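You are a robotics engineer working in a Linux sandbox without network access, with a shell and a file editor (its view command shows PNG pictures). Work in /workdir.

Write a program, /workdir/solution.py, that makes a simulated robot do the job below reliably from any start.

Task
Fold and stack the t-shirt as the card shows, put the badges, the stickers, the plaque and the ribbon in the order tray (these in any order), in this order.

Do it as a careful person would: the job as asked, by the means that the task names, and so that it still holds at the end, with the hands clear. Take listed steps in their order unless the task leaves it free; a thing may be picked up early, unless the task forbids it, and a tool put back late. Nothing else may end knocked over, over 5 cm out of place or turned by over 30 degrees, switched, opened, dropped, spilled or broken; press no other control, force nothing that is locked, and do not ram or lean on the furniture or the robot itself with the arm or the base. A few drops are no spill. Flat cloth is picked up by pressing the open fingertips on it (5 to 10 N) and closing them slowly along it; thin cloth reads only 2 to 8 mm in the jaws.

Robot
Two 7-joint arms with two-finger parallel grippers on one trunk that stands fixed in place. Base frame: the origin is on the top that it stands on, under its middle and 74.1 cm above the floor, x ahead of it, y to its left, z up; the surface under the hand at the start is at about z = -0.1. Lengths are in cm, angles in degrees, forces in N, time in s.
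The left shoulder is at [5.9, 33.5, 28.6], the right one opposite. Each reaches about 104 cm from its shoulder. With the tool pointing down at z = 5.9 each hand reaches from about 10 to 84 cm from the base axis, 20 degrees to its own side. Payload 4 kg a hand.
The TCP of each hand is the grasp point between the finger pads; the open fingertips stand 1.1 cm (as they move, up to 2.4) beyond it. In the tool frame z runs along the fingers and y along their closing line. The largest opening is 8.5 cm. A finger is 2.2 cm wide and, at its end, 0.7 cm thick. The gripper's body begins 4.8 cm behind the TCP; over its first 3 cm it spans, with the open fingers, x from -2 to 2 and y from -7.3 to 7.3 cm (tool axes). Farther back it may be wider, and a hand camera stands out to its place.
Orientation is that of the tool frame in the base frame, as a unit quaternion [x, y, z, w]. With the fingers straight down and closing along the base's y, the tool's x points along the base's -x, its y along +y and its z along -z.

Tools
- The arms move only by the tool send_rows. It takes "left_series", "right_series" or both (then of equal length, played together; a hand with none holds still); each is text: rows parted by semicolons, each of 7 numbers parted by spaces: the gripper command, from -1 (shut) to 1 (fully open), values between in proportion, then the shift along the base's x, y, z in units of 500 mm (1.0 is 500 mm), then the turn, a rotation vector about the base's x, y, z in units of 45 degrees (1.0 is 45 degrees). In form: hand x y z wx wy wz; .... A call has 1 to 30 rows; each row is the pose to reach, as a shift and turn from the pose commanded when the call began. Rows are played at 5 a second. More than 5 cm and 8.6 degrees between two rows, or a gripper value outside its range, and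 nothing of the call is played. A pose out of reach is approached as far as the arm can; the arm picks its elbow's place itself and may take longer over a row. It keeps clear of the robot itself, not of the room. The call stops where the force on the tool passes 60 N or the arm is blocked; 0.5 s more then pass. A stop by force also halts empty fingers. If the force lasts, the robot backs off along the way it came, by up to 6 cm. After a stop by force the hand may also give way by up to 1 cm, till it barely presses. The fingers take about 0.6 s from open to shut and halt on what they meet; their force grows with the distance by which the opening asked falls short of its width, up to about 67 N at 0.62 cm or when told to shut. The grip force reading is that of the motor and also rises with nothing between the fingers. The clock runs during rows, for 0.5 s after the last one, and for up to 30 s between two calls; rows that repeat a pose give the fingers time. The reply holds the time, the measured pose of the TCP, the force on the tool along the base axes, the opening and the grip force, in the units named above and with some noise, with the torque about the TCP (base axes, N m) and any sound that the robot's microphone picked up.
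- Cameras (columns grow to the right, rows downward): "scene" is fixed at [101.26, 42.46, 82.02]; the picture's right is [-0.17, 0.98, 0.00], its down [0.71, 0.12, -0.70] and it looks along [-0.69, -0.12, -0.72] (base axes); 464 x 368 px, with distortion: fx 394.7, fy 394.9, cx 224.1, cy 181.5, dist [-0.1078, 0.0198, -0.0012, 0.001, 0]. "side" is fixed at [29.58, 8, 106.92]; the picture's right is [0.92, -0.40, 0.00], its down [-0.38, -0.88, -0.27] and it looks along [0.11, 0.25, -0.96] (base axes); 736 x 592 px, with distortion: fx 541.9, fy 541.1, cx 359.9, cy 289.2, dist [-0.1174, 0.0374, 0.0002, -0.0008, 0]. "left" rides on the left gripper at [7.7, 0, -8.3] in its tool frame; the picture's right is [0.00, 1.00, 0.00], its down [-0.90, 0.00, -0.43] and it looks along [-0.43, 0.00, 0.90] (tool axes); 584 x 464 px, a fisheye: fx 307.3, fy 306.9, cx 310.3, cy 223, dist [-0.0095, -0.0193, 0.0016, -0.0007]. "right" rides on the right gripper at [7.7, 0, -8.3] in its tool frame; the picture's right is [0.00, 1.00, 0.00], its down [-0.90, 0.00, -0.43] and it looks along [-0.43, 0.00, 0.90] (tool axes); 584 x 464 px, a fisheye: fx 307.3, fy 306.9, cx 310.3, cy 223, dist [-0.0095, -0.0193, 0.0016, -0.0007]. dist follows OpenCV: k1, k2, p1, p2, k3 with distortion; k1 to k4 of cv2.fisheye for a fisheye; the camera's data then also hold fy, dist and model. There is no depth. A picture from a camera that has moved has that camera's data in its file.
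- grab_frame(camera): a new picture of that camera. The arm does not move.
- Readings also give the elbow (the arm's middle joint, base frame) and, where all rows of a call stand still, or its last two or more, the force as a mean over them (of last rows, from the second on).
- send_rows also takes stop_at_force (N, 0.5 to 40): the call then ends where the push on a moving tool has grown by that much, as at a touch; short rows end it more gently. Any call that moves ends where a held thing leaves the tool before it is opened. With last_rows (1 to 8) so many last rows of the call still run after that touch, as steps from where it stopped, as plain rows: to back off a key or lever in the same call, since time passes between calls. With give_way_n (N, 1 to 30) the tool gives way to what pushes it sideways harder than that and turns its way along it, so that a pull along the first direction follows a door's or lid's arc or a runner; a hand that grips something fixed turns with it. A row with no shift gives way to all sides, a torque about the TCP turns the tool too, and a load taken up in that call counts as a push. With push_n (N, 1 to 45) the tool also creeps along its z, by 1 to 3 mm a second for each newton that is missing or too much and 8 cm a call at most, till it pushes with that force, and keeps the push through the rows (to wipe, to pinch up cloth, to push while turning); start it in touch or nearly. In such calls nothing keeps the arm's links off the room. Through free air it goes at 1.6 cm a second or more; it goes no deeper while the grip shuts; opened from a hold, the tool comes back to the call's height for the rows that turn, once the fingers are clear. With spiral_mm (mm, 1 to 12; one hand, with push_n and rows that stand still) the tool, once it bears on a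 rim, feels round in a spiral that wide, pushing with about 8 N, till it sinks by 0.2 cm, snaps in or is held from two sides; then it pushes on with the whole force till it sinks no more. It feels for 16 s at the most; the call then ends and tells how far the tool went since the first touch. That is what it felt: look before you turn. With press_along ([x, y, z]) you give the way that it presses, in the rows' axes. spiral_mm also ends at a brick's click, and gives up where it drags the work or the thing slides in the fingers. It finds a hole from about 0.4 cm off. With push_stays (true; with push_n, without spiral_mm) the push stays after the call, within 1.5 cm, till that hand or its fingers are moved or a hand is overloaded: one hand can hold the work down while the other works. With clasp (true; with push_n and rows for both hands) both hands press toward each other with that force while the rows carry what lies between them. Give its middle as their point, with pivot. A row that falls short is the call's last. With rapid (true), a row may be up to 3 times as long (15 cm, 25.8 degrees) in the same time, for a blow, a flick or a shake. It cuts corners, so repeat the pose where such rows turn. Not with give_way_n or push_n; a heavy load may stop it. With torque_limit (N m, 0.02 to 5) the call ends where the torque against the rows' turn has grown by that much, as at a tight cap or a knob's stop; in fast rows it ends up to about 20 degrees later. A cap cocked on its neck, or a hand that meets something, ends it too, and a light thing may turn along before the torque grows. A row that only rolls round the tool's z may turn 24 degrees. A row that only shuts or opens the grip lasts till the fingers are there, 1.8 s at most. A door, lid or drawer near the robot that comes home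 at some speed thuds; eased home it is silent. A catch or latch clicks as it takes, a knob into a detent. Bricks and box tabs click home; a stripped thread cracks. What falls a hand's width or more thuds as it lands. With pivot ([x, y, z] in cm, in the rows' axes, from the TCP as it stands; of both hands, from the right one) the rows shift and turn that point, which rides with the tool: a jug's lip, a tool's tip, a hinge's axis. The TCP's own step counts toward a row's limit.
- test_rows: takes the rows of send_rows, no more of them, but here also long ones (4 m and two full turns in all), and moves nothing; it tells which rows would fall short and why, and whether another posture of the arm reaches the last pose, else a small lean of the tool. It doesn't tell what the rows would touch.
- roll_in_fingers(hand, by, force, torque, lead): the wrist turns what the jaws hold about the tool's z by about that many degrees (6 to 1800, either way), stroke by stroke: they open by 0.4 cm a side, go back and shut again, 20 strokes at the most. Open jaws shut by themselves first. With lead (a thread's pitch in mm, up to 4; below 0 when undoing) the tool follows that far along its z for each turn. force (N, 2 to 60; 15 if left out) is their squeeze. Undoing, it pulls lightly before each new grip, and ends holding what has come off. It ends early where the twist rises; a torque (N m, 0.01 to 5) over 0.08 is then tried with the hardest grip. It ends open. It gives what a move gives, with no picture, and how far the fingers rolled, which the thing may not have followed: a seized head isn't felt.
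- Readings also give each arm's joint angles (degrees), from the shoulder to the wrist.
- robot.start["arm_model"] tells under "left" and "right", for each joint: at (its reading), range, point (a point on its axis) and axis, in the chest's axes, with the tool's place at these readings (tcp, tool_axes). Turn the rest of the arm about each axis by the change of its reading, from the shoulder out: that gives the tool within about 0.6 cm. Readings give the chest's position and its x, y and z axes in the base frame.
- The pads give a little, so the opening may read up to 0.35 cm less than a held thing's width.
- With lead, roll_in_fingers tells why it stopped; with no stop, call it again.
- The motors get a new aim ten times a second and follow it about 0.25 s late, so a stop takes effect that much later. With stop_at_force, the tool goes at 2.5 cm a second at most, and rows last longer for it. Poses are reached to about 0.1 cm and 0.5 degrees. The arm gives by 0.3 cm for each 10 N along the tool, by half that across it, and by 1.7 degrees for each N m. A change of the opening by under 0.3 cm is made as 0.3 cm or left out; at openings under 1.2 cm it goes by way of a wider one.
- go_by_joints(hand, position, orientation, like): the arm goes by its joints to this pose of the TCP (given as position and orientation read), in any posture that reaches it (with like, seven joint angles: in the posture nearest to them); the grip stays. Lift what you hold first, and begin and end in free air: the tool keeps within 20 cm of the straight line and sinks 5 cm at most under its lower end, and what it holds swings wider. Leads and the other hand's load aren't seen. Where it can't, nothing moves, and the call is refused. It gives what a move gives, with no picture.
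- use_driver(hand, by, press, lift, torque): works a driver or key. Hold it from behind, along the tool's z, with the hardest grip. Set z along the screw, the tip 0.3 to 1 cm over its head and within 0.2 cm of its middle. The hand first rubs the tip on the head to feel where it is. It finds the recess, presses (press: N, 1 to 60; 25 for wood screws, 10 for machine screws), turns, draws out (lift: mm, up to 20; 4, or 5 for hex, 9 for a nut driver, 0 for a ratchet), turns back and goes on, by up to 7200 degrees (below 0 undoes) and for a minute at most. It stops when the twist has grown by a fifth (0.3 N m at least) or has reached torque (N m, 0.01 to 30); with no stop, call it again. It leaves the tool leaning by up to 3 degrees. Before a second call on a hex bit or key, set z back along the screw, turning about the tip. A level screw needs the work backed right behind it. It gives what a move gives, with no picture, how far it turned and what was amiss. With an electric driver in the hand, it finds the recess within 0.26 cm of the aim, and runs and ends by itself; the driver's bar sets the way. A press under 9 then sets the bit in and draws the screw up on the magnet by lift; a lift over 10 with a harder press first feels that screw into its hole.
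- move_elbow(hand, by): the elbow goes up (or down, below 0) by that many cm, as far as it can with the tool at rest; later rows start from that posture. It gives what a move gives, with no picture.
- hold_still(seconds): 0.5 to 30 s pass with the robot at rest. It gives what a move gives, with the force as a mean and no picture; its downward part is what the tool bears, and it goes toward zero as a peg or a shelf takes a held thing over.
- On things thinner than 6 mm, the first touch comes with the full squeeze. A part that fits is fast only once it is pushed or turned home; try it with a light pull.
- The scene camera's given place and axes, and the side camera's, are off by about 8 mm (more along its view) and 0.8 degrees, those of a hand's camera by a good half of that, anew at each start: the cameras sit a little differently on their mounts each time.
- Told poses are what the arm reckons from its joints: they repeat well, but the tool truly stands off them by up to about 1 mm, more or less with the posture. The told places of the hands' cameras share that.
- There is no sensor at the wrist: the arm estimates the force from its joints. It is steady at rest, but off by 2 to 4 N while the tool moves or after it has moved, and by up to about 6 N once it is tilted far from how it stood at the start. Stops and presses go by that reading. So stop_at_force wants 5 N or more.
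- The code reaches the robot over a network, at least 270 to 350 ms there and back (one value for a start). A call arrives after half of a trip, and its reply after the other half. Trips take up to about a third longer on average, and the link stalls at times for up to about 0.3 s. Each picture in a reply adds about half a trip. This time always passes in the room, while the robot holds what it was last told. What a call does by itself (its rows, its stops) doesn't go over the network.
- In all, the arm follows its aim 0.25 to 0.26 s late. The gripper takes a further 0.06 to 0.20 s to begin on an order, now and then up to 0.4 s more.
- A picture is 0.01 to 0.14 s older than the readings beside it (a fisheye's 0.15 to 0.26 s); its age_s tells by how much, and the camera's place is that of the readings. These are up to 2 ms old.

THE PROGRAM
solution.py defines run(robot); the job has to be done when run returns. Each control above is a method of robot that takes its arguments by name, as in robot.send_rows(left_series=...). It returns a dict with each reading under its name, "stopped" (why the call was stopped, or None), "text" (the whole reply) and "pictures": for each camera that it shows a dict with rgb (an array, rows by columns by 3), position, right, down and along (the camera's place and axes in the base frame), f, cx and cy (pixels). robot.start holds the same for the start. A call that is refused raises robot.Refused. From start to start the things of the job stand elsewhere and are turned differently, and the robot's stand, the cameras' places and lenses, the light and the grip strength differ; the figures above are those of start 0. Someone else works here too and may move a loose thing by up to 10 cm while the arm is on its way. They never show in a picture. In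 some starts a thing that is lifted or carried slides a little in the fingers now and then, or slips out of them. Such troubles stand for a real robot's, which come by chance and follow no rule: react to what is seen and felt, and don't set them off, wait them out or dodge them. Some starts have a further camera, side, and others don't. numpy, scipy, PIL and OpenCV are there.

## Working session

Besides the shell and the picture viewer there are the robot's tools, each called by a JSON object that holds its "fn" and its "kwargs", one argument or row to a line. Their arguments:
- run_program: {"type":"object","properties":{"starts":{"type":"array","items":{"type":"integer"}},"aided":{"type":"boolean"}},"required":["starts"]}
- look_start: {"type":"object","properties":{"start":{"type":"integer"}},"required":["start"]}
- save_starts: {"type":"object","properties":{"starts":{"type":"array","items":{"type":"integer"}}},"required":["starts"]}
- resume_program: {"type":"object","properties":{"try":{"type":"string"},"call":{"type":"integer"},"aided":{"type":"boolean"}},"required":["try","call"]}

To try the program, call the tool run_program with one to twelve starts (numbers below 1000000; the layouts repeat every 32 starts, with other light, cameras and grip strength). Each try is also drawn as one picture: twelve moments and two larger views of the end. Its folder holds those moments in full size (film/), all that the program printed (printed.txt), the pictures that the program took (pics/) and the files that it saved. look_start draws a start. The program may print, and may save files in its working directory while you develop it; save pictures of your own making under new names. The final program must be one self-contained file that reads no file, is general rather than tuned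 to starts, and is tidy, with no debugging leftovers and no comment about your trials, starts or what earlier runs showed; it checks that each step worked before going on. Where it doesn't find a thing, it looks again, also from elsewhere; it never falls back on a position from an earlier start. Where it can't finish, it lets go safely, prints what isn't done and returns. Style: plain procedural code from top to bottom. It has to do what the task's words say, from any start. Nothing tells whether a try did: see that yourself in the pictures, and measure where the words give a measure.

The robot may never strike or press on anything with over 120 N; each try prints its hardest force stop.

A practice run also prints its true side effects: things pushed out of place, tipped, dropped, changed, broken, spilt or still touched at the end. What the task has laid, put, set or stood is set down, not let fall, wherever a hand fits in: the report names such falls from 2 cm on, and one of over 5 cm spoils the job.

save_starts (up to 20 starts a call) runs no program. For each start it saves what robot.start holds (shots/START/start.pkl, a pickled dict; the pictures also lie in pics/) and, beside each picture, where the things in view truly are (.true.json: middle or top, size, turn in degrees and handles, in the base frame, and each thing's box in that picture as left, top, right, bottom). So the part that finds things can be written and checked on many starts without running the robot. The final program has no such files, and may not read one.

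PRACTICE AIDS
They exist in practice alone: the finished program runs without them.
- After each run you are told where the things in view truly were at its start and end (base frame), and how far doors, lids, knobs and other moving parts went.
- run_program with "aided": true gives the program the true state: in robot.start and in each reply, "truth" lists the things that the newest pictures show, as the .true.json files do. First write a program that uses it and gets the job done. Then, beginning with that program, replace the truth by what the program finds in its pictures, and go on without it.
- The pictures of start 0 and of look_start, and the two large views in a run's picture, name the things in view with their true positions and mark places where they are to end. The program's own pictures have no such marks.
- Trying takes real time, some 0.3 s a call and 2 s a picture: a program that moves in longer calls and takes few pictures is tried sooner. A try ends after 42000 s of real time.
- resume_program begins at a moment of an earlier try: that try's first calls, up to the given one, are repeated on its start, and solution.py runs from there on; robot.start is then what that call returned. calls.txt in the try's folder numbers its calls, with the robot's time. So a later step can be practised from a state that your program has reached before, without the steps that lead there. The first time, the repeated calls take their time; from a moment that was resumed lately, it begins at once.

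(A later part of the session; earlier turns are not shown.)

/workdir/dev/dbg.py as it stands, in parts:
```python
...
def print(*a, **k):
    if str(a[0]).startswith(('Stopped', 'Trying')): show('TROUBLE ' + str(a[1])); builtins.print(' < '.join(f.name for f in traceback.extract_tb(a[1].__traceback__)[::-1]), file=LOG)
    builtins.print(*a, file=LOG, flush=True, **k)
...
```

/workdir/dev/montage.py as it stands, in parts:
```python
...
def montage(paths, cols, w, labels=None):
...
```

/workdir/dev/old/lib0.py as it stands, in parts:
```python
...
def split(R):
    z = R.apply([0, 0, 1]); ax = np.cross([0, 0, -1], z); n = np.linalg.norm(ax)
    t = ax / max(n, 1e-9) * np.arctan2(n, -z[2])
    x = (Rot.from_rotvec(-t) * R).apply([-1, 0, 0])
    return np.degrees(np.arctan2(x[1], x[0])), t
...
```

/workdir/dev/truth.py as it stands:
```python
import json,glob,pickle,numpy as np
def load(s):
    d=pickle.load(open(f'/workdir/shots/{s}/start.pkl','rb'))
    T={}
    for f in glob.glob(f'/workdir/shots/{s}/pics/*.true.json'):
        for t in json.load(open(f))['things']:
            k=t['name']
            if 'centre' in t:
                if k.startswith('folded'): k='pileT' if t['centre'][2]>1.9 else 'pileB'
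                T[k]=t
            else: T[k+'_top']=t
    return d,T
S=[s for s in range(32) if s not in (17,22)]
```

{"fn": "run_program", "kwargs": {
  "starts": [1024,1026,1029,1030,1032,1034,1035,1037,1039,1043,1050,1052]
}}

```text
start 1024: the program ran to its end; ended at 262 s after 86 calls; force stops 0; side effects: none; picture: runs/037_start1024/film.png
truly, at the start (base frame, cm): green t-shirt middle [19.3, 19.2, 3.1], its own corners (two of the hem, then the upper outer ends) [[25.7, 14.5, 0.1], [19.6, 18.5, 0.1], [21.8, 30.0, 0.0], [18.6, 9.8, 0.0]], the middle of its top edge [14.3, 26.3, 0.4], 21% lying open; badges middle [38.5, 32.8, 1.2], turned 133.0 degrees; order tray top [33.2, 52.4, 0.4], turned 56.0 degrees; stickers middle [63.5, 36.4, 1.7], turned 133.0 degrees; plaque middle [49.9, 39.4, 0.9], turned 130.0 degrees; ribbon middle [60.0, 41.8, 1.2], turned -51.0 degrees; order tray middle [33.2, 52.4, 1.5], turned 56.0 degrees; folded green t-shirt middle [57.1, 21.8, 2.9]; folded green t-shirt middle [56.2, 21.8, 0.9]
truly, at the end (base frame, cm): green t-shirt middle [26.7, 5.7, 0.4], its own corners (two of the hem, then the upper outer ends) [[3.5, 17.9, 0.7], [28.5, 32.4, 1.4], [52.5, 8.2, 1.0], [13.2, -13.0, 0.4]], the middle of its top edge [36.3, -11.1, 0.2], 94% lying open; badges middle [38.5, 32.8, 1.2], turned 133.0 degrees; order tray top [33.2, 52.4, 0.4], turned 56.0 degrees; stickers middle [63.5, 36.4, 1.7], turned 133.0 degrees; plaque middle [49.9, 39.4, 0.9], turned 130.0 degrees; ribbon middle [60.0, 41.8, 1.2], turned -51.0 degrees
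Stopped: an arm fell short of its aim
Not done: folding the t-shirt, stacking it neatly, filling the order tray

start 1026: the program ran to its end; ended at 760 s after 312 calls; force stops 0; side effects: none; picture: runs/037_start1026/film.png
truly, at the start (base frame, cm): green t-shirt middle [28.9, -10.1, 2.8], its own corners (two of the hem, then the upper outer ends) [[22.2, -14.3, -0.2], [28.1, -10.1, -0.2], [38.0, -16.4, -0.3], [20.4, -6.0, -0.3]], the middle of its top edge [37.3, -8.1, 0.1], 21% lying open; badges middle [42.1, -34.4, 1.1], turned 48.0 degrees; order tray top [61.6, -28.7, 0.0], turned -43.0 degrees; stickers middle [48.3, -39.1, 1.3], turned -83.0 degrees; plaque middle [51.3, -47.1, 0.6], turned 42.0 degrees; ribbon middle [55.8, -53.7, 0.9], turned 13.0 degrees; folded green t-shirt middle [32.6, -54.6, 2.6]; folded green t-shirt middle [32.5, -53.7, 0.6]; order tray middle [61.6, -28.7, 1.2], turned -43.0 degrees
truly, at the end (base frame, cm): green t-shirt middle [32.4, -54.1, 4.5], its own corners (two of the hem, then the upper outer ends) [[37.1, -44.0, 4.6], [41.6, -50.1, 5.2], [31.7, -50.5, 4.0], [36.1, -56.3, 5.1]], the middle of its top edge [41.5, -47.5, 4.1], 28% lying open; badges middle [63.7, -34.1, 1.5], turned 47.0 degrees; order tray top [61.6, -28.7, 0.0], turned -43.0 degrees; stickers middle [59.1, -29.4, 1.7], turned -104.0 degrees; plaque middle [59.4, -22.6, 1.0], turned -43.0 degrees; ribbon middle [68.1, -29.2, 1.3], turned 29.0 degrees; order tray middle [61.6, -28.7, 1.2], turned -43.0 degrees
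The t-shirt is on its pile and the four things are in the order tray.

start 1029: the program ran to its end; ended at 922 s after 365 calls; force stops 0; side effects: none; picture: runs/037_start1029/film.png
truly, at the start (base frame, cm): green t-shirt middle [29.4, -12.2, 2.9], its own corners (two of the hem, then the upper outer ends) [[23.9, -18.0, -0.1], [28.6, -12.4, -0.1], [39.7, -16.0, -0.1], [20.1, -10.4, -0.1]], the middle of its top edge [37.0, -8.1, 0.3], 20% lying open; badges middle [41.5, -31.2, 1.2], turned 153.0 degrees; order tray top [64.1, -31.4, 0.1], turned -44.0 degrees; stickers middle [45.6, -38.9, 1.4], turned -37.0 degrees; plaque middle [51.0, -44.6, 0.7], turned 4.0 degrees; ribbon middle [48.8, -56.7, 1.0], turned -144.0 degrees; folded green t-shirt middle [31.0, -50.7, 2.7]; folded green t-shirt middle [31.0, -49.9, 0.7]
truly, at the end (base frame, cm): green t-shirt middle [29.9, -51.1, 4.6], its own corners (two of the hem, then the upper outer ends) [[36.0, -42.2, 4.7], [38.3, -47.0, 4.6], [30.9, -52.7, 4.7], [28.7, -49.3, 4.4]], the middle of its top edge [38.3, -44.4, 4.6], 27% lying open; badges middle [62.0, -32.8, 1.6], turned 136.0 degrees; order tray top [64.1, -31.4, 0.1], turned -44.0 degrees; stickers middle [67.1, -36.9, 1.8], turned 27.0 degrees; plaque middle [68.5, -30.4, 1.1], turned 46.0 degrees; ribbon middle [62.9, -26.9, 1.4], turned -174.0 degrees; order tray middle [64.1, -31.4, 1.2], turned -44.0 degrees; folded green t-shirt middle [31.0, -50.8, 2.5]
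Trying again: the badges has been moved
The t-shirt is on its pile and the four things are in the order tray.

start 1030: the program ran to its end; ended at 1007 s after 430 calls; force stops 0; side effects: none; picture: runs/037_start1030/film.png
truly, at the start (base frame, cm): green t-shirt middle [29.8, -18.4, 2.9], its own corners (two of the hem, then the upper outer ends) [[25.1, -24.9, -0.1], [29.1, -18.7, -0.1], [40.5, -20.8, -0.2], [20.3, -17.8, -0.2]], the middle of its top edge [36.8, -13.4, 0.3], 21% lying open; badges middle [38.9, -35.9, 1.2], turned 31.0 degrees; order tray top [60.3, -35.5, 0.1], turned -52.0 degrees; stickers middle [44.0, -42.2, 1.4], turned 25.0 degrees; plaque middle [51.9, -47.9, 0.8], turned 136.0 degrees; ribbon middle [57.5, -56.4, 1.0], turned 39.0 degrees; folded green t-shirt middle [32.8, -55.8, 2.7]; folded green t-shirt middle [32.8, -54.9, 0.7]; order tray middle [60.3, -35.5, 1.1], turned -52.0 degrees
truly, at the end (base frame, cm): green t-shirt middle [33.0, -56.8, 4.5], its own corners (two of the hem, then the upper outer ends) [[37.3, -46.3, 4.7], [42.7, -52.1, 4.9], [31.7, -53.6, 4.9], [37.1, -58.5, 4.7]], the middle of its top edge [39.5, -49.7, 4.9], 28% lying open; badges middle [61.0, -41.9, 1.6], turned 38.0 degrees; order tray top [60.3, -35.5, 0.1], turned -52.0 degrees; stickers middle [65.9, -36.5, 1.8], turned 51.0 degrees; plaque middle [55.4, -32.3, 1.2], turned -142.0 degrees; ribbon middle [58.0, -36.9, 1.3], turned 92.0 degrees; order tray middle [60.3, -35.5, 1.1], turned -52.0 degrees; folded green t-shirt middle [32.9, -55.7, 2.5]; folded green t-shirt middle [32.8, -54.9, 0.7]
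Trying again: the plaque has been moved
Trying again: the fingers missed the plaque
The t-shirt is on its pile and the four things are in the order tray.

start 1032: the program ran to its end; ended at 791 s after 316 calls; force stops 0; side effects: none; picture: runs/037_start1032/film.png
truly, at the start (base frame, cm): green t-shirt middle [32.3, -27.6, 2.9], its own corners (two of the hem, then the upper outer ends) [[26.9, -33.5, -0.1], [31.6, -27.9, -0.1], [42.7, -31.2, -0.2], [23.0, -26.0, -0.2]], the middle of its top edge [39.9, -23.4, 0.2], 21% lying open; badges middle [44.8, -44.6, 1.1], turned 49.0 degrees; order tray top [63.1, -39.7, 0.1], turned -49.0 degrees; stickers middle [54.4, -52.2, 1.4], turned -47.0 degrees; plaque middle [59.9, -57.9, 0.8], turned 62.0 degrees; ribbon middle [50.3, -73.7, 1.0], turned -45.0 degrees; folded green t-shirt middle [36.4, -62.3, 2.7]; folded green t-shirt middle [36.3, -61.5, 0.7]; order tray middle [63.1, -39.7, 1.3], turned -49.0 degrees
truly, at the end (base frame, cm): green t-shirt middle [35.0, -62.6, 4.5], its own corners (two of the hem, then the upper outer ends) [[39.9, -52.2, 4.7], [45.2, -57.4, 4.8], [34.1, -61.9, 4.1], [32.7, -58.9, 4.3]], the middle of its top edge [42.8, -56.1, 4.6], 27% lying open; badges middle [64.7, -46.3, 1.5], turned 41.0 degrees; order tray top [63.1, -39.7, 0.1], turned -49.0 degrees; stickers middle [69.7, -41.4, 1.8], turned 69.0 degrees; plaque middle [60.2, -41.1, 1.2], turned 40.0 degrees; ribbon middle [64.4, -36.0, 1.5], turned -35.0 degrees; order tray middle [63.1, -39.7, 1.3], turned -49.0 degrees; folded green t-shirt middle [36.4, -62.3, 2.5]; folded green t-shirt middle [36.3, -61.5, 0.7]
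The t-shirt is on its pile and the four things are in the order tray.

start 1034: the program ran to its end; ended at 778 s after 303 calls; force stops 0; side effects: none; picture: runs/037_start1034/film.png
truly, at the start (base frame, cm): green t-shirt middle [33.6, -21.6, 3.1], its own corners (two of the hem, then the upper outer ends) [[26.0, -24.1, 0.1], [32.8, -21.4, 0.1], [40.8, -29.9, 0.1], [26.3, -15.6, 0.1]], the middle of its top edge [42.3, -21.7, 0.5], 21% lying open; badges middle [47.3, -40.9, 1.3], turned 47.0 degrees; order tray top [62.3, -36.1, 0.3], turned -44.0 degrees; stickers middle [47.5, -49.6, 1.4], turned 131.0 degrees; plaque middle [59.5, -55.6, 1.0], turned -49.0 degrees; ribbon middle [49.9, -70.9, 1.3], turned -81.0 degrees; folded green t-shirt middle [36.8, -63.1, 2.9]; folded green t-shirt middle [36.8, -62.2, 0.9]; order tray middle [62.3, -36.1, 1.3], turned -44.0 degrees
truly, at the end (base frame, cm): green t-shirt middle [35.7, -62.9, 4.8], its own corners (two of the hem, then the upper outer ends) [[41.9, -53.1, 5.1], [44.6, -58.8, 5.1], [35.7, -62.6, 5.0], [39.5, -65.5, 5.8]], the middle of its top edge [43.5, -56.6, 4.6], 27% lying open; badges middle [64.9, -41.8, 1.7], turned 46.0 degrees; order tray top [62.6, -36.1, 0.3], turned -44.0 degrees; stickers middle [60.9, -37.5, 1.8], turned 100.0 degrees; plaque middle [59.9, -30.2, 1.4], turned -44.0 degrees; ribbon middle [69.3, -37.2, 1.7], turned -35.0 degrees; order tray middle [62.6, -36.1, 1.3], turned -44.0 degrees; folded green t-shirt middle [36.7, -63.0, 2.7]; folded green t-shirt middle [36.8, -62.2, 0.9]
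The t-shirt is on its pile and the four things are in the order tray.

start 1035: the program ran to its end; ended at 789 s after 309 calls; force stops 0; side effects: none; picture: runs/037_start1035/film.png
truly, at the start (base frame, cm): green t-shirt middle [29.7, -10.0, 3.2], its own corners (two of the hem, then the upper outer ends) [[22.7, -13.8, 0.1], [28.9, -10.0, 0.1], [38.3, -16.9, 0.1], [21.5, -5.4, 0.1]], the middle of its top edge [38.2, -8.6, 0.5], 20% lying open; badges middle [31.3, -39.1, 1.4], turned 3.0 degrees; order tray top [49.4, -43.9, 0.4], turned -87.0 degrees; stickers middle [35.2, -47.8, 1.5], turned -79.0 degrees; plaque middle [33.4, -57.0, 1.0], turned -25.0 degrees; ribbon middle [23.9, -64.1, 1.3], turned -82.0 degrees; order tray middle [49.4, -43.9, 1.4], turned -87.0 degrees; folded green t-shirt middle [13.1, -50.7, 3.0]; folded green t-shirt middle [13.6, -50.1, 1.0]
truly, at the end (base frame, cm): green t-shirt middle [13.0, -50.8, 4.8], its own corners (two of the hem, then the upper outer ends) [[23.5, -46.3, 4.8], [23.4, -54.1, 4.9], [13.1, -51.5, 5.0], [13.5, -49.0, 4.2]], the middle of its top edge [22.3, -49.3, 4.5], 27% lying open; badges middle [46.7, -50.2, 1.8], turned 3.0 degrees; order tray top [49.4, -43.9, 0.4], turned -87.0 degrees; stickers middle [54.0, -49.8, 1.9], turned -62.0 degrees; plaque middle [51.2, -36.0, 1.3], turned 3.0 degrees; ribbon middle [53.6, -42.3, 1.7], turned -48.0 degrees; order tray middle [49.4, -43.9, 1.4], turned -87.0 degrees; folded green t-shirt middle [12.7, -50.8, 2.7]; folded green t-shirt middle [13.5, -50.1, 0.9]
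The t-shirt is on its pile and the four things are in the order tray.

start 1037: the program ran to its end; ended at 858 s after 335 calls; force stops 0; side effects: none; picture: runs/037_start1037/film.png
truly, at the start (base frame, cm): green t-shirt middle [20.7, -1.1, 2.8], its own corners (two of the hem, then the upper outer ends) [[16.3, -7.7, -0.2], [20.0, -1.4, -0.2], [31.6, -3.1, -0.2], [11.3, -0.9, -0.2]], the middle of its top edge [27.6, 4.2, 0.2], 20% lying open; badges middle [38.2, -28.9, 1.1], turned 48.0 degrees; order tray top [59.6, -29.9, 0.1], turned -42.0 degrees; stickers middle [42.5, -36.8, 1.3], turned -50.0 degrees; plaque middle [49.9, -40.8, 0.7], turned 39.0 degrees; ribbon middle [54.2, -45.9, 1.1], turned 102.0 degrees; folded green t-shirt middle [29.9, -47.2, 2.7]; folded green t-shirt middle [29.8, -46.3, 0.7]; order tray middle [59.6, -29.9, 1.1], turned -42.0 degrees
truly, at the end (base frame, cm): green t-shirt middle [29.2, -47.7, 4.6], its own corners (two of the hem, then the upper outer ends) [[33.2, -38.5, 4.6], [37.8, -41.7, 5.2], [27.7, -47.4, 4.1], [27.4, -46.5, 4.9]], the middle of its top edge [36.3, -38.8, 4.4], 27% lying open; badges middle [61.4, -35.4, 1.4], turned 48.0 degrees; order tray top [59.9, -29.9, 0.1], turned -42.0 degrees; stickers middle [66.3, -30.4, 1.7], turned -18.0 degrees; plaque middle [56.0, -31.3, 1.1], turned 47.0 degrees; ribbon middle [60.0, -26.0, 1.5], turned 89.0 degrees; order tray middle [59.9, -29.9, 1.1], turned -42.0 degrees; folded green t-shirt middle [29.9, -47.1, 2.4]; folded green t-shirt middle [29.9, -46.3, 0.6]
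The t-shirt is on its pile and the four things are in the order tray.

start 1039: the program ran to its end; ended at 886 s after 369 calls; force stops 0; side effects: none; picture: runs/037_start1039/film.png
truly, at the start (base frame, cm): green t-shirt middle [22.8, -12.8, 3.0], its own corners (two of the hem, then the upper outer ends) [[16.4, -17.4, -0.1], [22.1, -12.8, -0.1], [32.3, -18.5, -0.1], [14.1, -9.2, -0.1]], the middle of its top edge [31.1, -10.2, 0.3], 21% lying open; badges middle [46.9, -30.6, 1.2], turned -122.0 degrees; order tray top [63.1, -22.7, 0.2], turned -37.0 degrees; stickers middle [53.6, -35.5, 1.5], turned -55.0 degrees; plaque middle [60.0, -40.5, 0.8], turned 75.0 degrees; ribbon middle [62.9, -50.2, 1.1], turned 75.0 degrees; folded green t-shirt middle [43.0, -52.7, 2.8]; folded green t-shirt middle [42.9, -51.9, 0.8]
truly, at the end (base frame, cm): green t-shirt middle [42.2, -53.7, 4.7], its own corners (two of the hem, then the upper outer ends) [[45.3, -43.3, 5.2], [49.6, -46.7, 5.1], [42.0, -54.4, 5.0], [46.0, -54.2, 5.5]], the middle of its top edge [48.8, -45.1, 4.5], 26% lying open; badges middle [65.3, -28.1, 1.6], turned -128.0 degrees; order tray top [63.1, -22.7, 0.2], turned -37.0 degrees; stickers middle [69.5, -22.6, 1.9], turned -32.0 degrees; plaque middle [59.7, -24.0, 1.2], turned 53.0 degrees; ribbon middle [63.6, -18.2, 1.5], turned 173.0 degrees; order tray middle [63.1, -22.7, 1.3], turned -37.0 degrees; folded green t-shirt middle [43.1, -52.7, 2.6]; folded green t-shirt middle [42.9, -51.9, 0.7]
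The t-shirt is on its pile and the four things are in the order tray.

start 1043: the program ran to its end; ended at 740 s after 290 calls; force stops 0; side effects: none; picture: runs/037_start1043/film.png
truly, at the start (base frame, cm): green t-shirt middle [38.0, -21.8, 2.4], its own corners (two of the hem, then the upper outer ends) [[32.9, -27.9, -0.6], [37.2, -22.0, -0.6], [48.6, -24.9, -0.7], [28.6, -20.5, -0.7]], the middle of its top edge [45.4, -17.2, -0.3], 21% lying open; badges middle [49.9, -41.2, 0.6], turned 39.0 degrees; order tray top [70.9, -35.2, -0.4], turned -75.0 degrees; stickers middle [54.5, -49.3, 0.8], turned -33.0 degrees; plaque middle [62.6, -54.4, 0.3], turned 25.0 degrees; ribbon middle [57.3, -71.5, 0.4], turned -105.0 degrees; folded green t-shirt middle [44.2, -62.7, 2.2]; folded green t-shirt middle [44.1, -61.8, 0.2]; order tray middle [70.9, -35.2, 0.7], turned -75.0 degrees
truly, at the end (base frame, cm): green t-shirt middle [43.3, -62.9, 4.1], its own corners (two of the hem, then the upper outer ends) [[48.3, -54.3, 4.7], [54.0, -60.1, 4.2], [42.0, -67.2, 3.9], [40.3, -59.6, 4.4]], the middle of its top edge [50.2, -55.1, 4.1], 27% lying open; badges middle [70.2, -41.0, 1.0], turned 105.0 degrees; order tray top [71.1, -35.2, -0.4], turned -75.0 degrees; stickers middle [75.7, -39.0, 1.2], turned -48.0 degrees; plaque middle [67.6, -33.4, 0.7], turned 15.0 degrees; ribbon middle [57.3, -71.5, 0.4], turned -105.0 degrees; folded green t-shirt middle [44.2, -62.6, 2.0]; folded green t-shirt middle [44.1, -61.8, 0.1]; order tray middle [71.1, -35.2, 0.7], turned -75.0 degrees
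Trying again: stopped in row 4 (right hand): the held thing left the tool; the commanded pose is now the measured one
Stopped: stopped in row 4 (right hand): the held thing left the tool; the commanded pose is now the measured one
Not done: filling the order tray

start 1050: the program ran to its end; ended at 327 s after 112 calls; force stops 1, the hardest at 83 N; side effects: none; picture: runs/037_start1050/film.png
truly, at the start (base frame, cm): green t-shirt middle [24.1, 11.9, 2.5], its own corners (two of the hem, then the upper outer ends) [[28.8, 5.5, -0.6], [24.1, 11.2, -0.6], [29.6, 21.5, -0.6], [20.6, 3.1, -0.6]], the middle of its top edge [21.4, 20.2, -0.2], 20% lying open; badges middle [39.6, 33.4, 0.8], turned 136.0 degrees; order tray top [33.4, 53.3, -0.3], turned 25.0 degrees; stickers middle [42.5, 39.6, 0.9], turned 59.0 degrees; plaque middle [50.0, 45.6, 0.3], turned 140.0 degrees; ribbon middle [54.1, 52.8, 0.6], turned 60.0 degrees; order tray middle [33.4, 53.3, 0.7], turned 25.0 degrees; folded green t-shirt middle [59.1, 30.0, 2.3]; folded green t-shirt middle [58.3, 29.9, 0.3]
truly, at the end (base frame, cm): green t-shirt middle [26.5, 10.6, 0.1], its own corners (two of the hem, then the upper outer ends) [[36.0, 31.0, 0.6], [41.6, 25.5, 0.9], [21.3, 4.3, 0.8], [22.4, 0.8, 0.7]], the middle of its top edge [13.9, -4.5, -0.4], 56% lying open; badges middle [39.4, 32.2, 1.4], turned 122.0 degrees; order tray top [33.4, 53.3, -0.3], turned 25.0 degrees; stickers middle [42.5, 39.6, 0.9], turned 59.0 degrees; plaque middle [50.0, 45.6, 0.3], turned 140.0 degrees; ribbon middle [54.1, 52.8, 0.6], turned 60.0 degrees; folded green t-shirt middle [59.1, 30.0, 2.3]; folded green t-shirt middle [58.3, 29.9, 0.3]; order tray middle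 [33.4, 53.3, 0.7], turned 25.0 degrees
Stopped: stopped in row 7 (left hand): the force on the tool passed its limit at 83 N (the readings are from after the stop); the commanded pose is now the measured one
Not done: folding the t-shirt, stacking it neatly, filling the order tray

start 1052: the program ran to its end; ended at 999 s after 385 calls; force stops 0; side effects: none; picture: runs/037_start1052/film.png
truly, at the start (base frame, cm): green t-shirt middle [15.8, -13.0, 2.3], its own corners (two of the hem, then the upper outer ends) [[9.0, -17.0, -0.7], [15.0, -13.0, -0.7], [24.7, -19.5, -0.8], [7.4, -8.6, -0.8]], the middle of its top edge [24.3, -11.2, -0.4], 21% lying open; badges middle [34.0, -32.7, 0.6], turned 49.0 degrees; order tray top [52.4, -27.7, -0.5], turned -25.0 degrees; stickers middle [39.3, -38.0, 0.7], turned -56.0 degrees; plaque middle [45.2, -45.8, 0.2], turned 42.0 degrees; ribbon middle [49.3, -50.1, 0.4], turned -44.0 degrees; folded green t-shirt middle [24.4, -50.1, 2.1]; folded green t-shirt middle [24.4, -49.3, 0.1]; order tray middle [52.4, -27.7, 0.5], turned -25.0 degrees
truly, at the end (base frame, cm): green t-shirt middle [23.0, -51.0, 3.9], its own corners (two of the hem, then the upper outer ends) [[27.3, -41.7, 4.2], [32.8, -46.2, 4.1], [31.3, -51.9, 3.8], [22.0, -45.5, 4.9]], the middle of its top edge [30.6, -43.1, 3.7], 28% lying open; badges middle [55.9, -31.8, 1.0], turned 65.0 degrees; order tray top [52.5, -27.7, -0.5], turned -25.0 degrees; stickers middle [50.6, -28.9, 1.0], turned 24.0 degrees; plaque middle [48.7, -22.4, 0.6], turned 65.0 degrees; ribbon middle [59.0, -26.2, 0.8], turned 43.0 degrees; order tray middle [52.5, -27.7, 0.5], turned -25.0 degrees; folded green t-shirt middle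 [24.5, -50.1, 1.9]; folded green t-shirt middle [24.4, -49.3, 0.0]
The t-shirt is on its pile and the four things are in the order tray.
```

```bash
cd /workdir; cat dev/sv.sh; mkdir -p data/037; for d in runs/037_*; do mkdir -p data/$(basename $d); cp -r $d/pics data/$(basename $d)/; done; for s in 1024 1050; do echo $s; tail -22 runs/037_start$s/calls.txt | tr '\n' '|'; echo; ls runs/037_start$s/pics | grep png | tail -8 | tr '\n' ' '; echo; done; tail -45 runs/037_start1043/calls.txt | tr '\n' '|'; ls runs/037_start1024 runs/037_start1024/film
```

```text
# save a run's data, list its troubles
cd /workdir; for d in runs/$1_start*; do b=$(basename $d); mkdir -p data/$b; cp $d/kept.pkl $d/log.txt $d/calls.txt data/$b/ 2>/dev/null; done
grep -H -B1 -A1 -E 'TROUBLE|Traceback' runs/$1_start*/log.txt | sed 's/runs.....start//; s/.log.txt//' | cut -c1-230
1024
61 199.4 s go_by_joints|62 201.9 s go_by_joints|63 202.2 s grab_frame|64 205.7 s send_rows|65 206.0 s grab_frame|66 209.4 s send_rows|67 209.8 s grab_frame|68 213.2 s send_rows|69 213.6 s grab_frame|70 216.5 s send_rows|71 222.1 s go_by_joints|72 230.5 s go_by_joints|73 233.9 s go_by_joints|74 235.9 s go_by_joints|75 237.2 s go_by_joints|76 241.9 s go_by_joints|77 246.9 s go_by_joints|78 253.1 s go_by_joints|79 255.8 s send_rows|80 257.3 s send_rows|81 259.3 s send_rows|82 261.4 s send_rows|
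057_left.png 059_left.png 062_left.png 064_left.png 082_right.png 084_right.png 087_right.png 089_right.png 
1050
91 271.4 s send_rows|92 275.0 s send_rows|93 276.7 s send_rows|94 279.3 s go_by_joints|95 282.6 s go_by_joints|96 282.9 s grab_frame|97 286.4 s send_rows|98 286.7 s grab_frame|99 290.1 s send_rows|100 290.4 s grab_frame|101 293.7 s send_rows|102 294.0 s grab_frame|103 296.6 s send_rows|104 308.1 s go_by_joints|105 310.0 s go_by_joints|106 313.9 s go_by_joints|107 315.4 s go_by_joints|108 317.6 s send_rows|109 318.9 s send_rows|110 320.4 s send_rows|111 324.1 s send_rows|112 326.9 s send_rows|
100_left.png 103_left.png 105_left.png 107_left.png 120_left.png 123_left.png 125_left.png 127_left.png 
246 653.5 s send_rows|247 653.8 s grab_frame|248 657.1 s send_rows|249 657.4 s grab_frame|250 660.8 s send_rows|251 661.1 s grab_frame|252 663.9 s go_by_joints|253 664.2 s grab_frame|254 667.5 s send_rows|255 667.8 s grab_frame|256 672.2 s go_by_joints|257 673.4 s send_rows|258 673.6 s grab_frame|259 675.8 s send_rows|260 678.3 s send_rows|261 680.3 s send_rows|262 682.0 s send_rows|263 683.3 s hold_still|264 687.5 s send_rows|265 687.8 s grab_frame|266 692.0 s send_rows|267 694.8 s send_rows|268 696.2 s send_rows|269 700.6 s go_by_joints|270 700.9 s grab_frame|271 704.2 s send_rows|272 704.5 s grab_frame|273 707.9 s send_rows|274 708.2 s grab_frame|275 711.6 s send_rows|276 711.9 s grab_frame|277 714.2 s go_by_joints|278 714.5 s grab_frame|279 717.8 s send_rows|280 718.1 s grab_frame|281 724.0 s go_by_joints|282 725.2 s send_rows|283 725.5 s grab_frame|284 727.5 s send_rows|285 730.0 s send_rows|286 732.0 s send_rows|287 734.3 s send_rows|288 735.7 s send_rows|289 737.5 s send_rows|290 740.3 s send_rows|runs/037_start1024:
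calls.txt
film
film.png
pics
printed.txt
solution.py

runs/037_start1024/film:
00_0s.png
01_14s.png
02_36s.png
03_50s.png
04_93s.png
05_106s.png
06_127s.png
07_157s.png
08_185s.png
09_209s.png
10_247s.png
11_262s.png
```

View /workdir/runs/037_start1024/film.png

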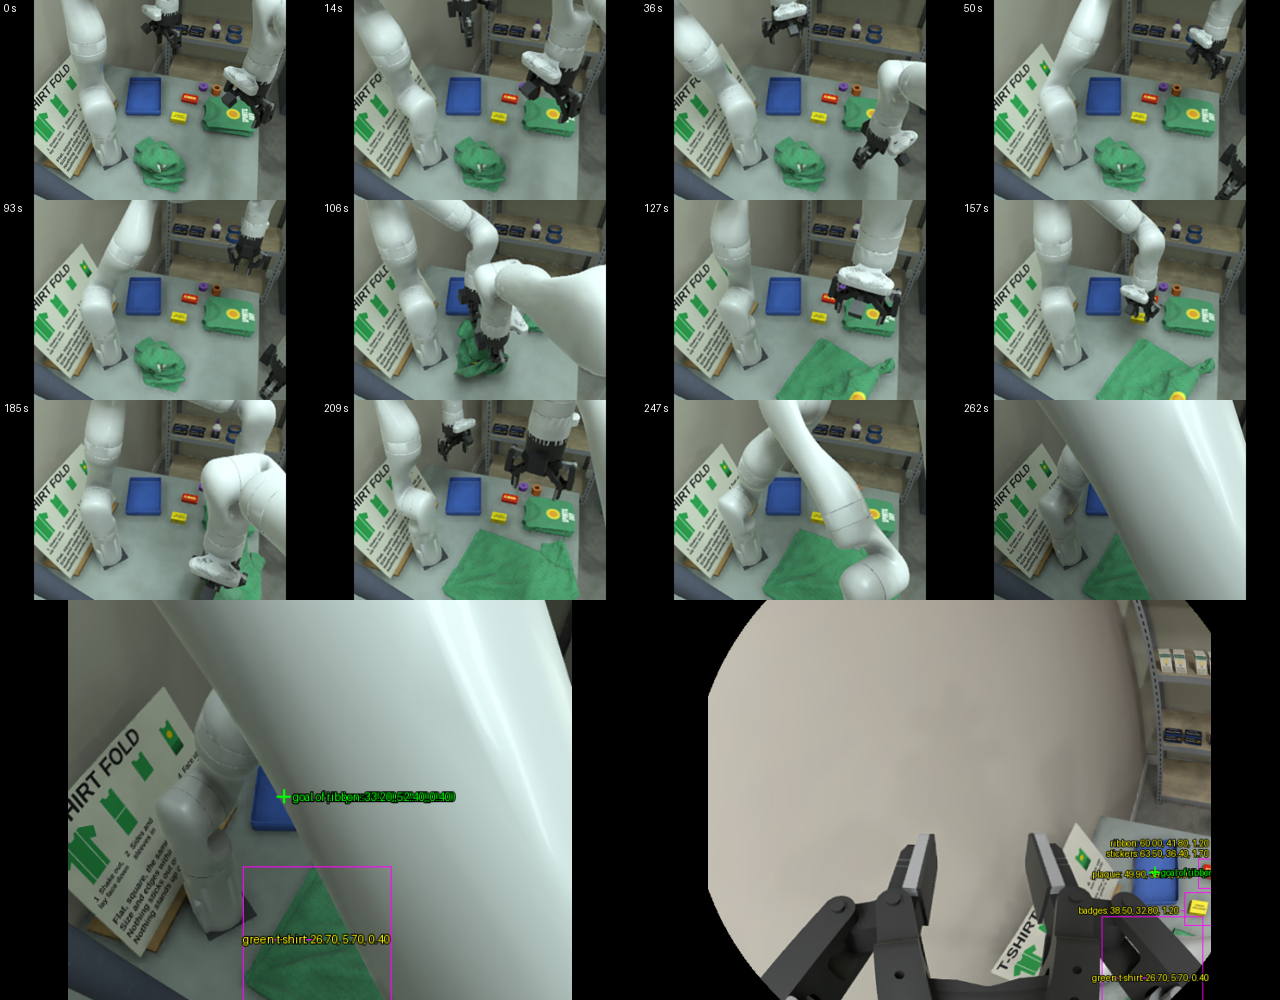

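View /workdir/runs/037_start1050/film.png

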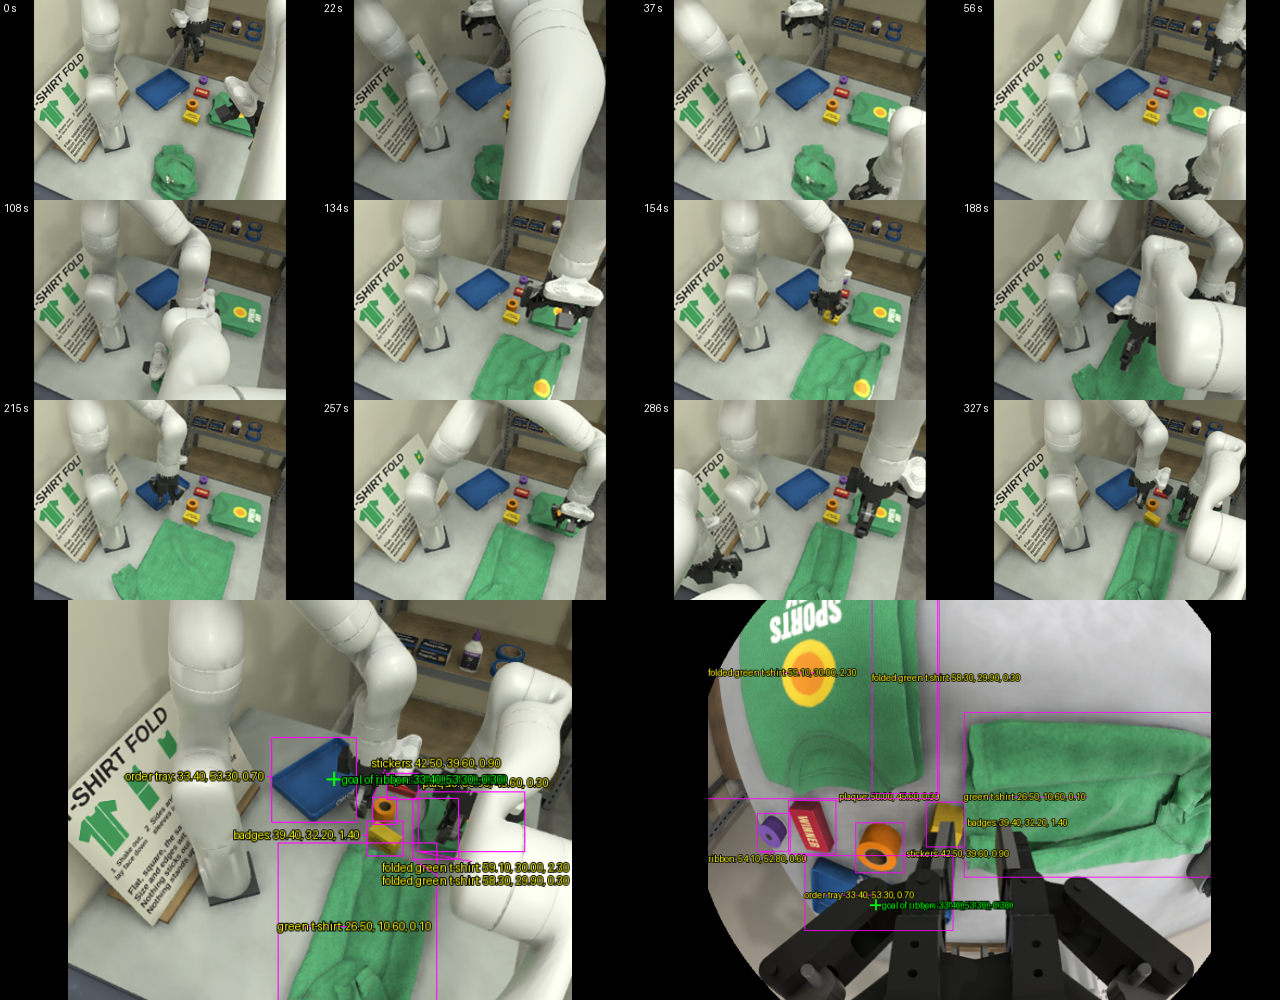

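```bash
cd /workdir/dev; cat h1.py; cat fake.py; cat kv.py; ls ../shots | tr '\n' ' '; ls ../data | grep -E 'start(0|26|32|58)$' | tr '\n' ' '
```

```text
# kinematic dry run of the cloth part
exec(open('kv.py').read()); from fake import Fake
import builtins,os
K=kept('014',11); SH=[np.c_[(k['things']['shirt']-k['at'])@k['way'],(k['things']['shirt']-k['at'])@right_of(k['way'])] for k in K]
c,s_=np.cos(.152),np.sin(.152); SH[0]=(SH[0]-[6,5.4])@np.array([[c,s_],[-s_,c]]); SH[3]*=[1,.93]; SH[4]=SH[4]*[.95,.93]+[2.2-11,0]
SEED=int(os.environ.get('SEED',0)); os.makedirs('/workdir/data/bp',exist_ok=True)
def show(*a): pass
SMOOTH=1
def snap(r,h): return None
def trace(v,name,*a): return things[name],True
_la=look_at
def look_at(robot,name,*a):
    global stage
    _la(robot,name,*a); F=sys._getframe(1); L=F.f_locals; c=F.f_code.co_name
    if name!='shirt': return
    if c=='stack' or c=='fold_hem' and len(a)==1: builtins.print('PULL',end=' '); return
    way=L['forwards']; at=L['hem'] if 'hem' in L else box_of(things['shirt'])[0]-(11+L['pile']['length']/2)*way
    if stage<2: at=at+rng.normal(size=3)*[.9,.9,0]; way=toward(heading(way)+rng.normal()*1.5)
    things['shirt']=at+SH[stage]@[way,right_of(way)]
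    stage+=1
def fold_shirt(robot,v):
    keep_off(ITEMS + ("tray", "pile")); pile = measure_pile(robot); forwards = fold_sides(robot, lay_out(robot, pile), pile); fold_hem(robot, forwards, pile); stack(robot, forwards, pile)
    offs=iter([pile['short'],0,0,0]); globals()['look_at_stack']=lambda r,p:(_la(r,'pile',27),next(offs)*p['forwards'])[1]
    neaten(robot,pile); builtins.print('short',pile['short'],end=' ' if robot.worst<.75 else ' w%.2f '%robot.worst+robot.why)
def layers_left_behind(*a): return False
def print_on_pile(*a): return np.array([PILE['fold']]*2)
def print_on(*a): return np.tile(PILE['fold'],(300*(a[2]>1),1))
_cc=carry_cloth
def carry_cloth(robot,*a):
    pickle.dump((a,dict(now['joints']),dict(things)),open(f'/tmp/tr{s}_{stage}.pkl','wb')); builtins.print('%.1f'%a[0]['cost'],end=' '); robot.worst=0; r=_cc(robot,*a); builtins.print(end='| ' if robot.worst<.75 else 'w%.2f '%robot.worst+robot.why+'\n'); return r
def print(*a):
    if str(a[0]).startswith('stroke'): builtins.print(a[0][12:],end=' ')
    if str(a[0]).startswith('place'): builtins.print(*a,'%.0fs'%(time.time()-t0))
_bp=best_place
def best_place(*a):
    f=f'/workdir/data/bp/{s}_{len(a[0])}_{stage and SEED+1}.pkl'
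    if os.environ.get('NEW') or not os.path.exists(f): r=_bp(*a); pickle.dump(r,open(f,'wb'))
    return pickle.load(open(f,'rb'))
_tr=travel
def travel(robot,goals):
    try: _tr(robot,goals)
    except Trouble: pickle.dump((s,dict(now['joints']),goals),open(f'/tmp/fail{s}.pkl','wb')); raise
for s in map(int,sys.argv[1:]):
    rng=np.random.default_rng(SEED*100+s); t0=time.time()
    PILE=scene(s); stage=0; f=Fake(s,globals()); now['opening']=dict.fromkeys(HANDS,8.5); builtins.print('==',s,end=' ')
    try: fold_shirt(f,None); builtins.print(f.r['time'],flush=True)
    except Trouble as e: import traceback; builtins.print('TROUBLE',stage,e,[x.name for x in traceback.extract_tb(e.__traceback__)][2:],now['joints'],flush=True)
import sys, numpy as np
from truth import load
from scipy.spatial.transform import Rotation as R
class Fake:
    """Kinematic stand-in with min-norm IK."""
    class Refused(Exception): pass
    def __init__(s, n, g, truth=None):
        d, T = load(n); s.start = d; s.r = dict(d); d['truth'] = list(T.values()); s.truth = truth; s.n = 0; s.g = g; s.worst = 0
    def set(s, h, q):
        M = s.g['forward'](h, q)[0]
        s.r[h + '_joint angles'] = q.tolist(); s.r[h + '_position'] = M[:3, 3] - 2.4 * M[:3, 2]; s.r[h + '_orientation'] = R.from_matrix(M[:3, :3]).as_quat()
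    def ik(s, h, q, p, rot):
        lo, hi = s.g['arms'][h]['range']
        for i in range(12):
            M = s.g['forward'](h, q + .01 * np.eye(8, 7, -1))[0]
            e = np.c_[(p - M[:, :3, 3] + 2.4 * M[:, :3, 2]) / 100, (rot * R.from_matrix(M[:, :3, :3]).inv()).as_rotvec()]
            if np.abs(e[0]).max() < 2e-4: return q, True
            J = (e[0] - e[1:]).T / np.radians(.01)
            q = np.clip(q + np.degrees(J.T @ np.linalg.solve(J @ J.T + 1e-4 * np.eye(6), e[0])), lo, hi)
        return q, np.abs(e[0]).max() < 3e-3
    def send_rows(s, **k):
        s.r = dict(s.r, stopped=None); Q2 = {}
        for h in ('left', 'right'):
            q = np.array(s.r[h + '_joint angles']); Q2[h] = q[None]
            if h + '_series' in k:
                a = np.array([r.split() for r in k[h + '_series'].split(';')], float); assert len(a) <= 30
                P = np.r_[np.zeros((1, 3)), a[:, 1:4] * 50]; Q = R.from_rotvec(np.r_[np.zeros((1, 3)), a[:, 4:] * 45], degrees=True)
                assert np.linalg.norm(np.diff(P, axis=0), axis=1).max() < 5, 'step'
                assert np.degrees((Q[1:] * Q[:-1].inv()).magnitude()).max() < 8.6, 'turn'
                p0, r0 = np.array(s.r[h + '_position']), R.from_quat(s.r[h + '_orientation']); qs = []; ok = True
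                for i in range(1, len(P)):
                    if 'stop_at_force' in k and (p0 + P[i])[2] < 2.4: ok = False; s.r['stopped'] = 'touch'
                    if ok: q, ok = s.ik(h, q, p0 + P[i], Q[i] * r0)
                    qs.append(q)
                s.set(h, q); Q2[h] = np.array(qs)
                s.r[h + '_width'] = max(.4, round((a[-1, 0] + 1) * 4.25, 2))
        l, r = np.broadcast_arrays(Q2['left'], Q2['right'])
        G = s.g
        for h, a_, b_ in (('left', l, r), ('right', r, l)):
            B = G['forward'](h, a_)[1]; N = G['nearest'](B, G['forward'](G['other'](h), b_)[1]); c = G['closeness'](B, N); i, j = np.unravel_index(c.argmax(), c.shape)
            if c.max() > s.worst: s.worst = c.max(); s.why = f"{h[0]} row {i}/{len(c)} ball {j} tip {G['forward'](h, a_[i])[0][:3, 3]} obs {N[i, j, :4] if N[i, j, 3] < 99 else N[i, j, :3] / 1e5} q{a_[i].round()}"
        s.r['time'] = round(s.r['time'] + len(a) * .2 + .8, 1)
        return s.r
    def go_by_joints(s, hand, position, orientation, like):
        s.r = dict(s.r, stopped=None); s.r['time'] = round(s.r['time'] + .9 + np.abs(np.array(like) - s.r[hand + '_joint angles']).max() / 40, 1); s.set(hand, np.array(like)); return s.r
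    def grab_frame(s, camera):
        return dict(s.start, truth=s.truth(s) if s.truth else s.start['truth'])
exec(open('off.py').read())
def kept(r,s):
    import os
    f=f'/workdir/runs/{r}_start{s}/kept.pkl'
    return pickle.load(open(f if os.path.exists(f) else f.replace('runs','data'),'rb'))
def use(k): things.clear(); things.update(k['things']); room.update(k['room']); mounts.update(k['mounts'])
def pic(k,half=14,z=1,j=0,mid=None,n=420):
    use(k); m=box_of(things['pile' if k['tag']=='end' else 'shirt'])[0] if mid is None else mid
    g=grid_about(on_table(m,z),k['way'],half,2*half/n); im=orth(k['views'][j],g)
    G=im[...,1].astype('f'); c=np.median(G[n//3:2*n//3,n//3:2*n//3]); return np.clip((im*(130/c)-60)*1.8,0,255).astype('uint8')
0 1 10 11 12 13 14 15 16 18 19 2 20 21 23 24 25 26 27 28 29 3 30 31 4 5 6 7 8 9 011_start0 011_start26 014_start0 014_start26 016_start0 016_start26 021_start0 021_start26 023_start0 023_start26 025_start58 027_start32 
```

```bash
cd /workdir/dev; cat montage.py; python3 -c "
import cv2,glob
from montage import *
fs=sorted(glob.glob('../runs/037_start1050/pics/*.png')); print([f.split('/')[-1] for f in fs])
fs=[f for f in fs if 'side' in f]+fs[-12:-8:2]+fs[-4::2]+fs[10:13]
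cv2.imwrite('a.png',montage([cv2.imread(f) for f in fs],4,400,[f.split('/')[-1] for f in fs]))"
```

```text
import sys, cv2, numpy as np
def montage(paths, cols, w, labels=None):
    ims=[]
    for i,p in enumerate(paths):
        im=cv2.imread(p) if isinstance(p,str) else p
        if im is None: im=np.zeros((int(w*.8),w,3),np.uint8)
        im=cv2.resize(im,(w,int(im.shape[0]*w/im.shape[1])),interpolation=cv2.INTER_AREA)
        cv2.putText(im,str(labels[i] if labels else i),(5,18),0,.6,(0,255,255),2)
        ims.append(im)
    h=max(i.shape[0] for i in ims)
    ims=[np.pad(i,((0,h-i.shape[0]),(0,0),(0,0))) for i in ims]
    while len(ims)%cols: ims.append(np.zeros_like(ims[0]))
    return np.vstack([np.hstack(ims[r:r+cols]) for r in range(0,len(ims),cols)])
if __name__=='__main__':
    out=sys.argv[1]; cols=int(sys.argv[2]); w=int(sys.argv[3]); ps=sys.argv[4:]
    cv2.imwrite(out,montage(ps,cols,w,[p.split('/')[-1][:-4] for p in ps]))
['000_left.png', '000_right.png', '000_scene.png', '000_side.png', '001_left.png', '002_right.png', '006_left.png', '008_left.png', '011_left.png', '013_left.png', '014_right.png', '017_right.png', '019_right.png', '022_right.png', '031_left.png', '033_left.png', '036_left.png', '038_left.png', '054_left.png', '057_left.png', '060_left.png', '062_left.png', '080_left.png', '083_left.png', '085_left.png', '087_left.png', '100_left.png', '103_left.png', '105_left.png', '107_left.png', '120_left.png', '123_left.png', '125_left.png', '127_left.png']
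```

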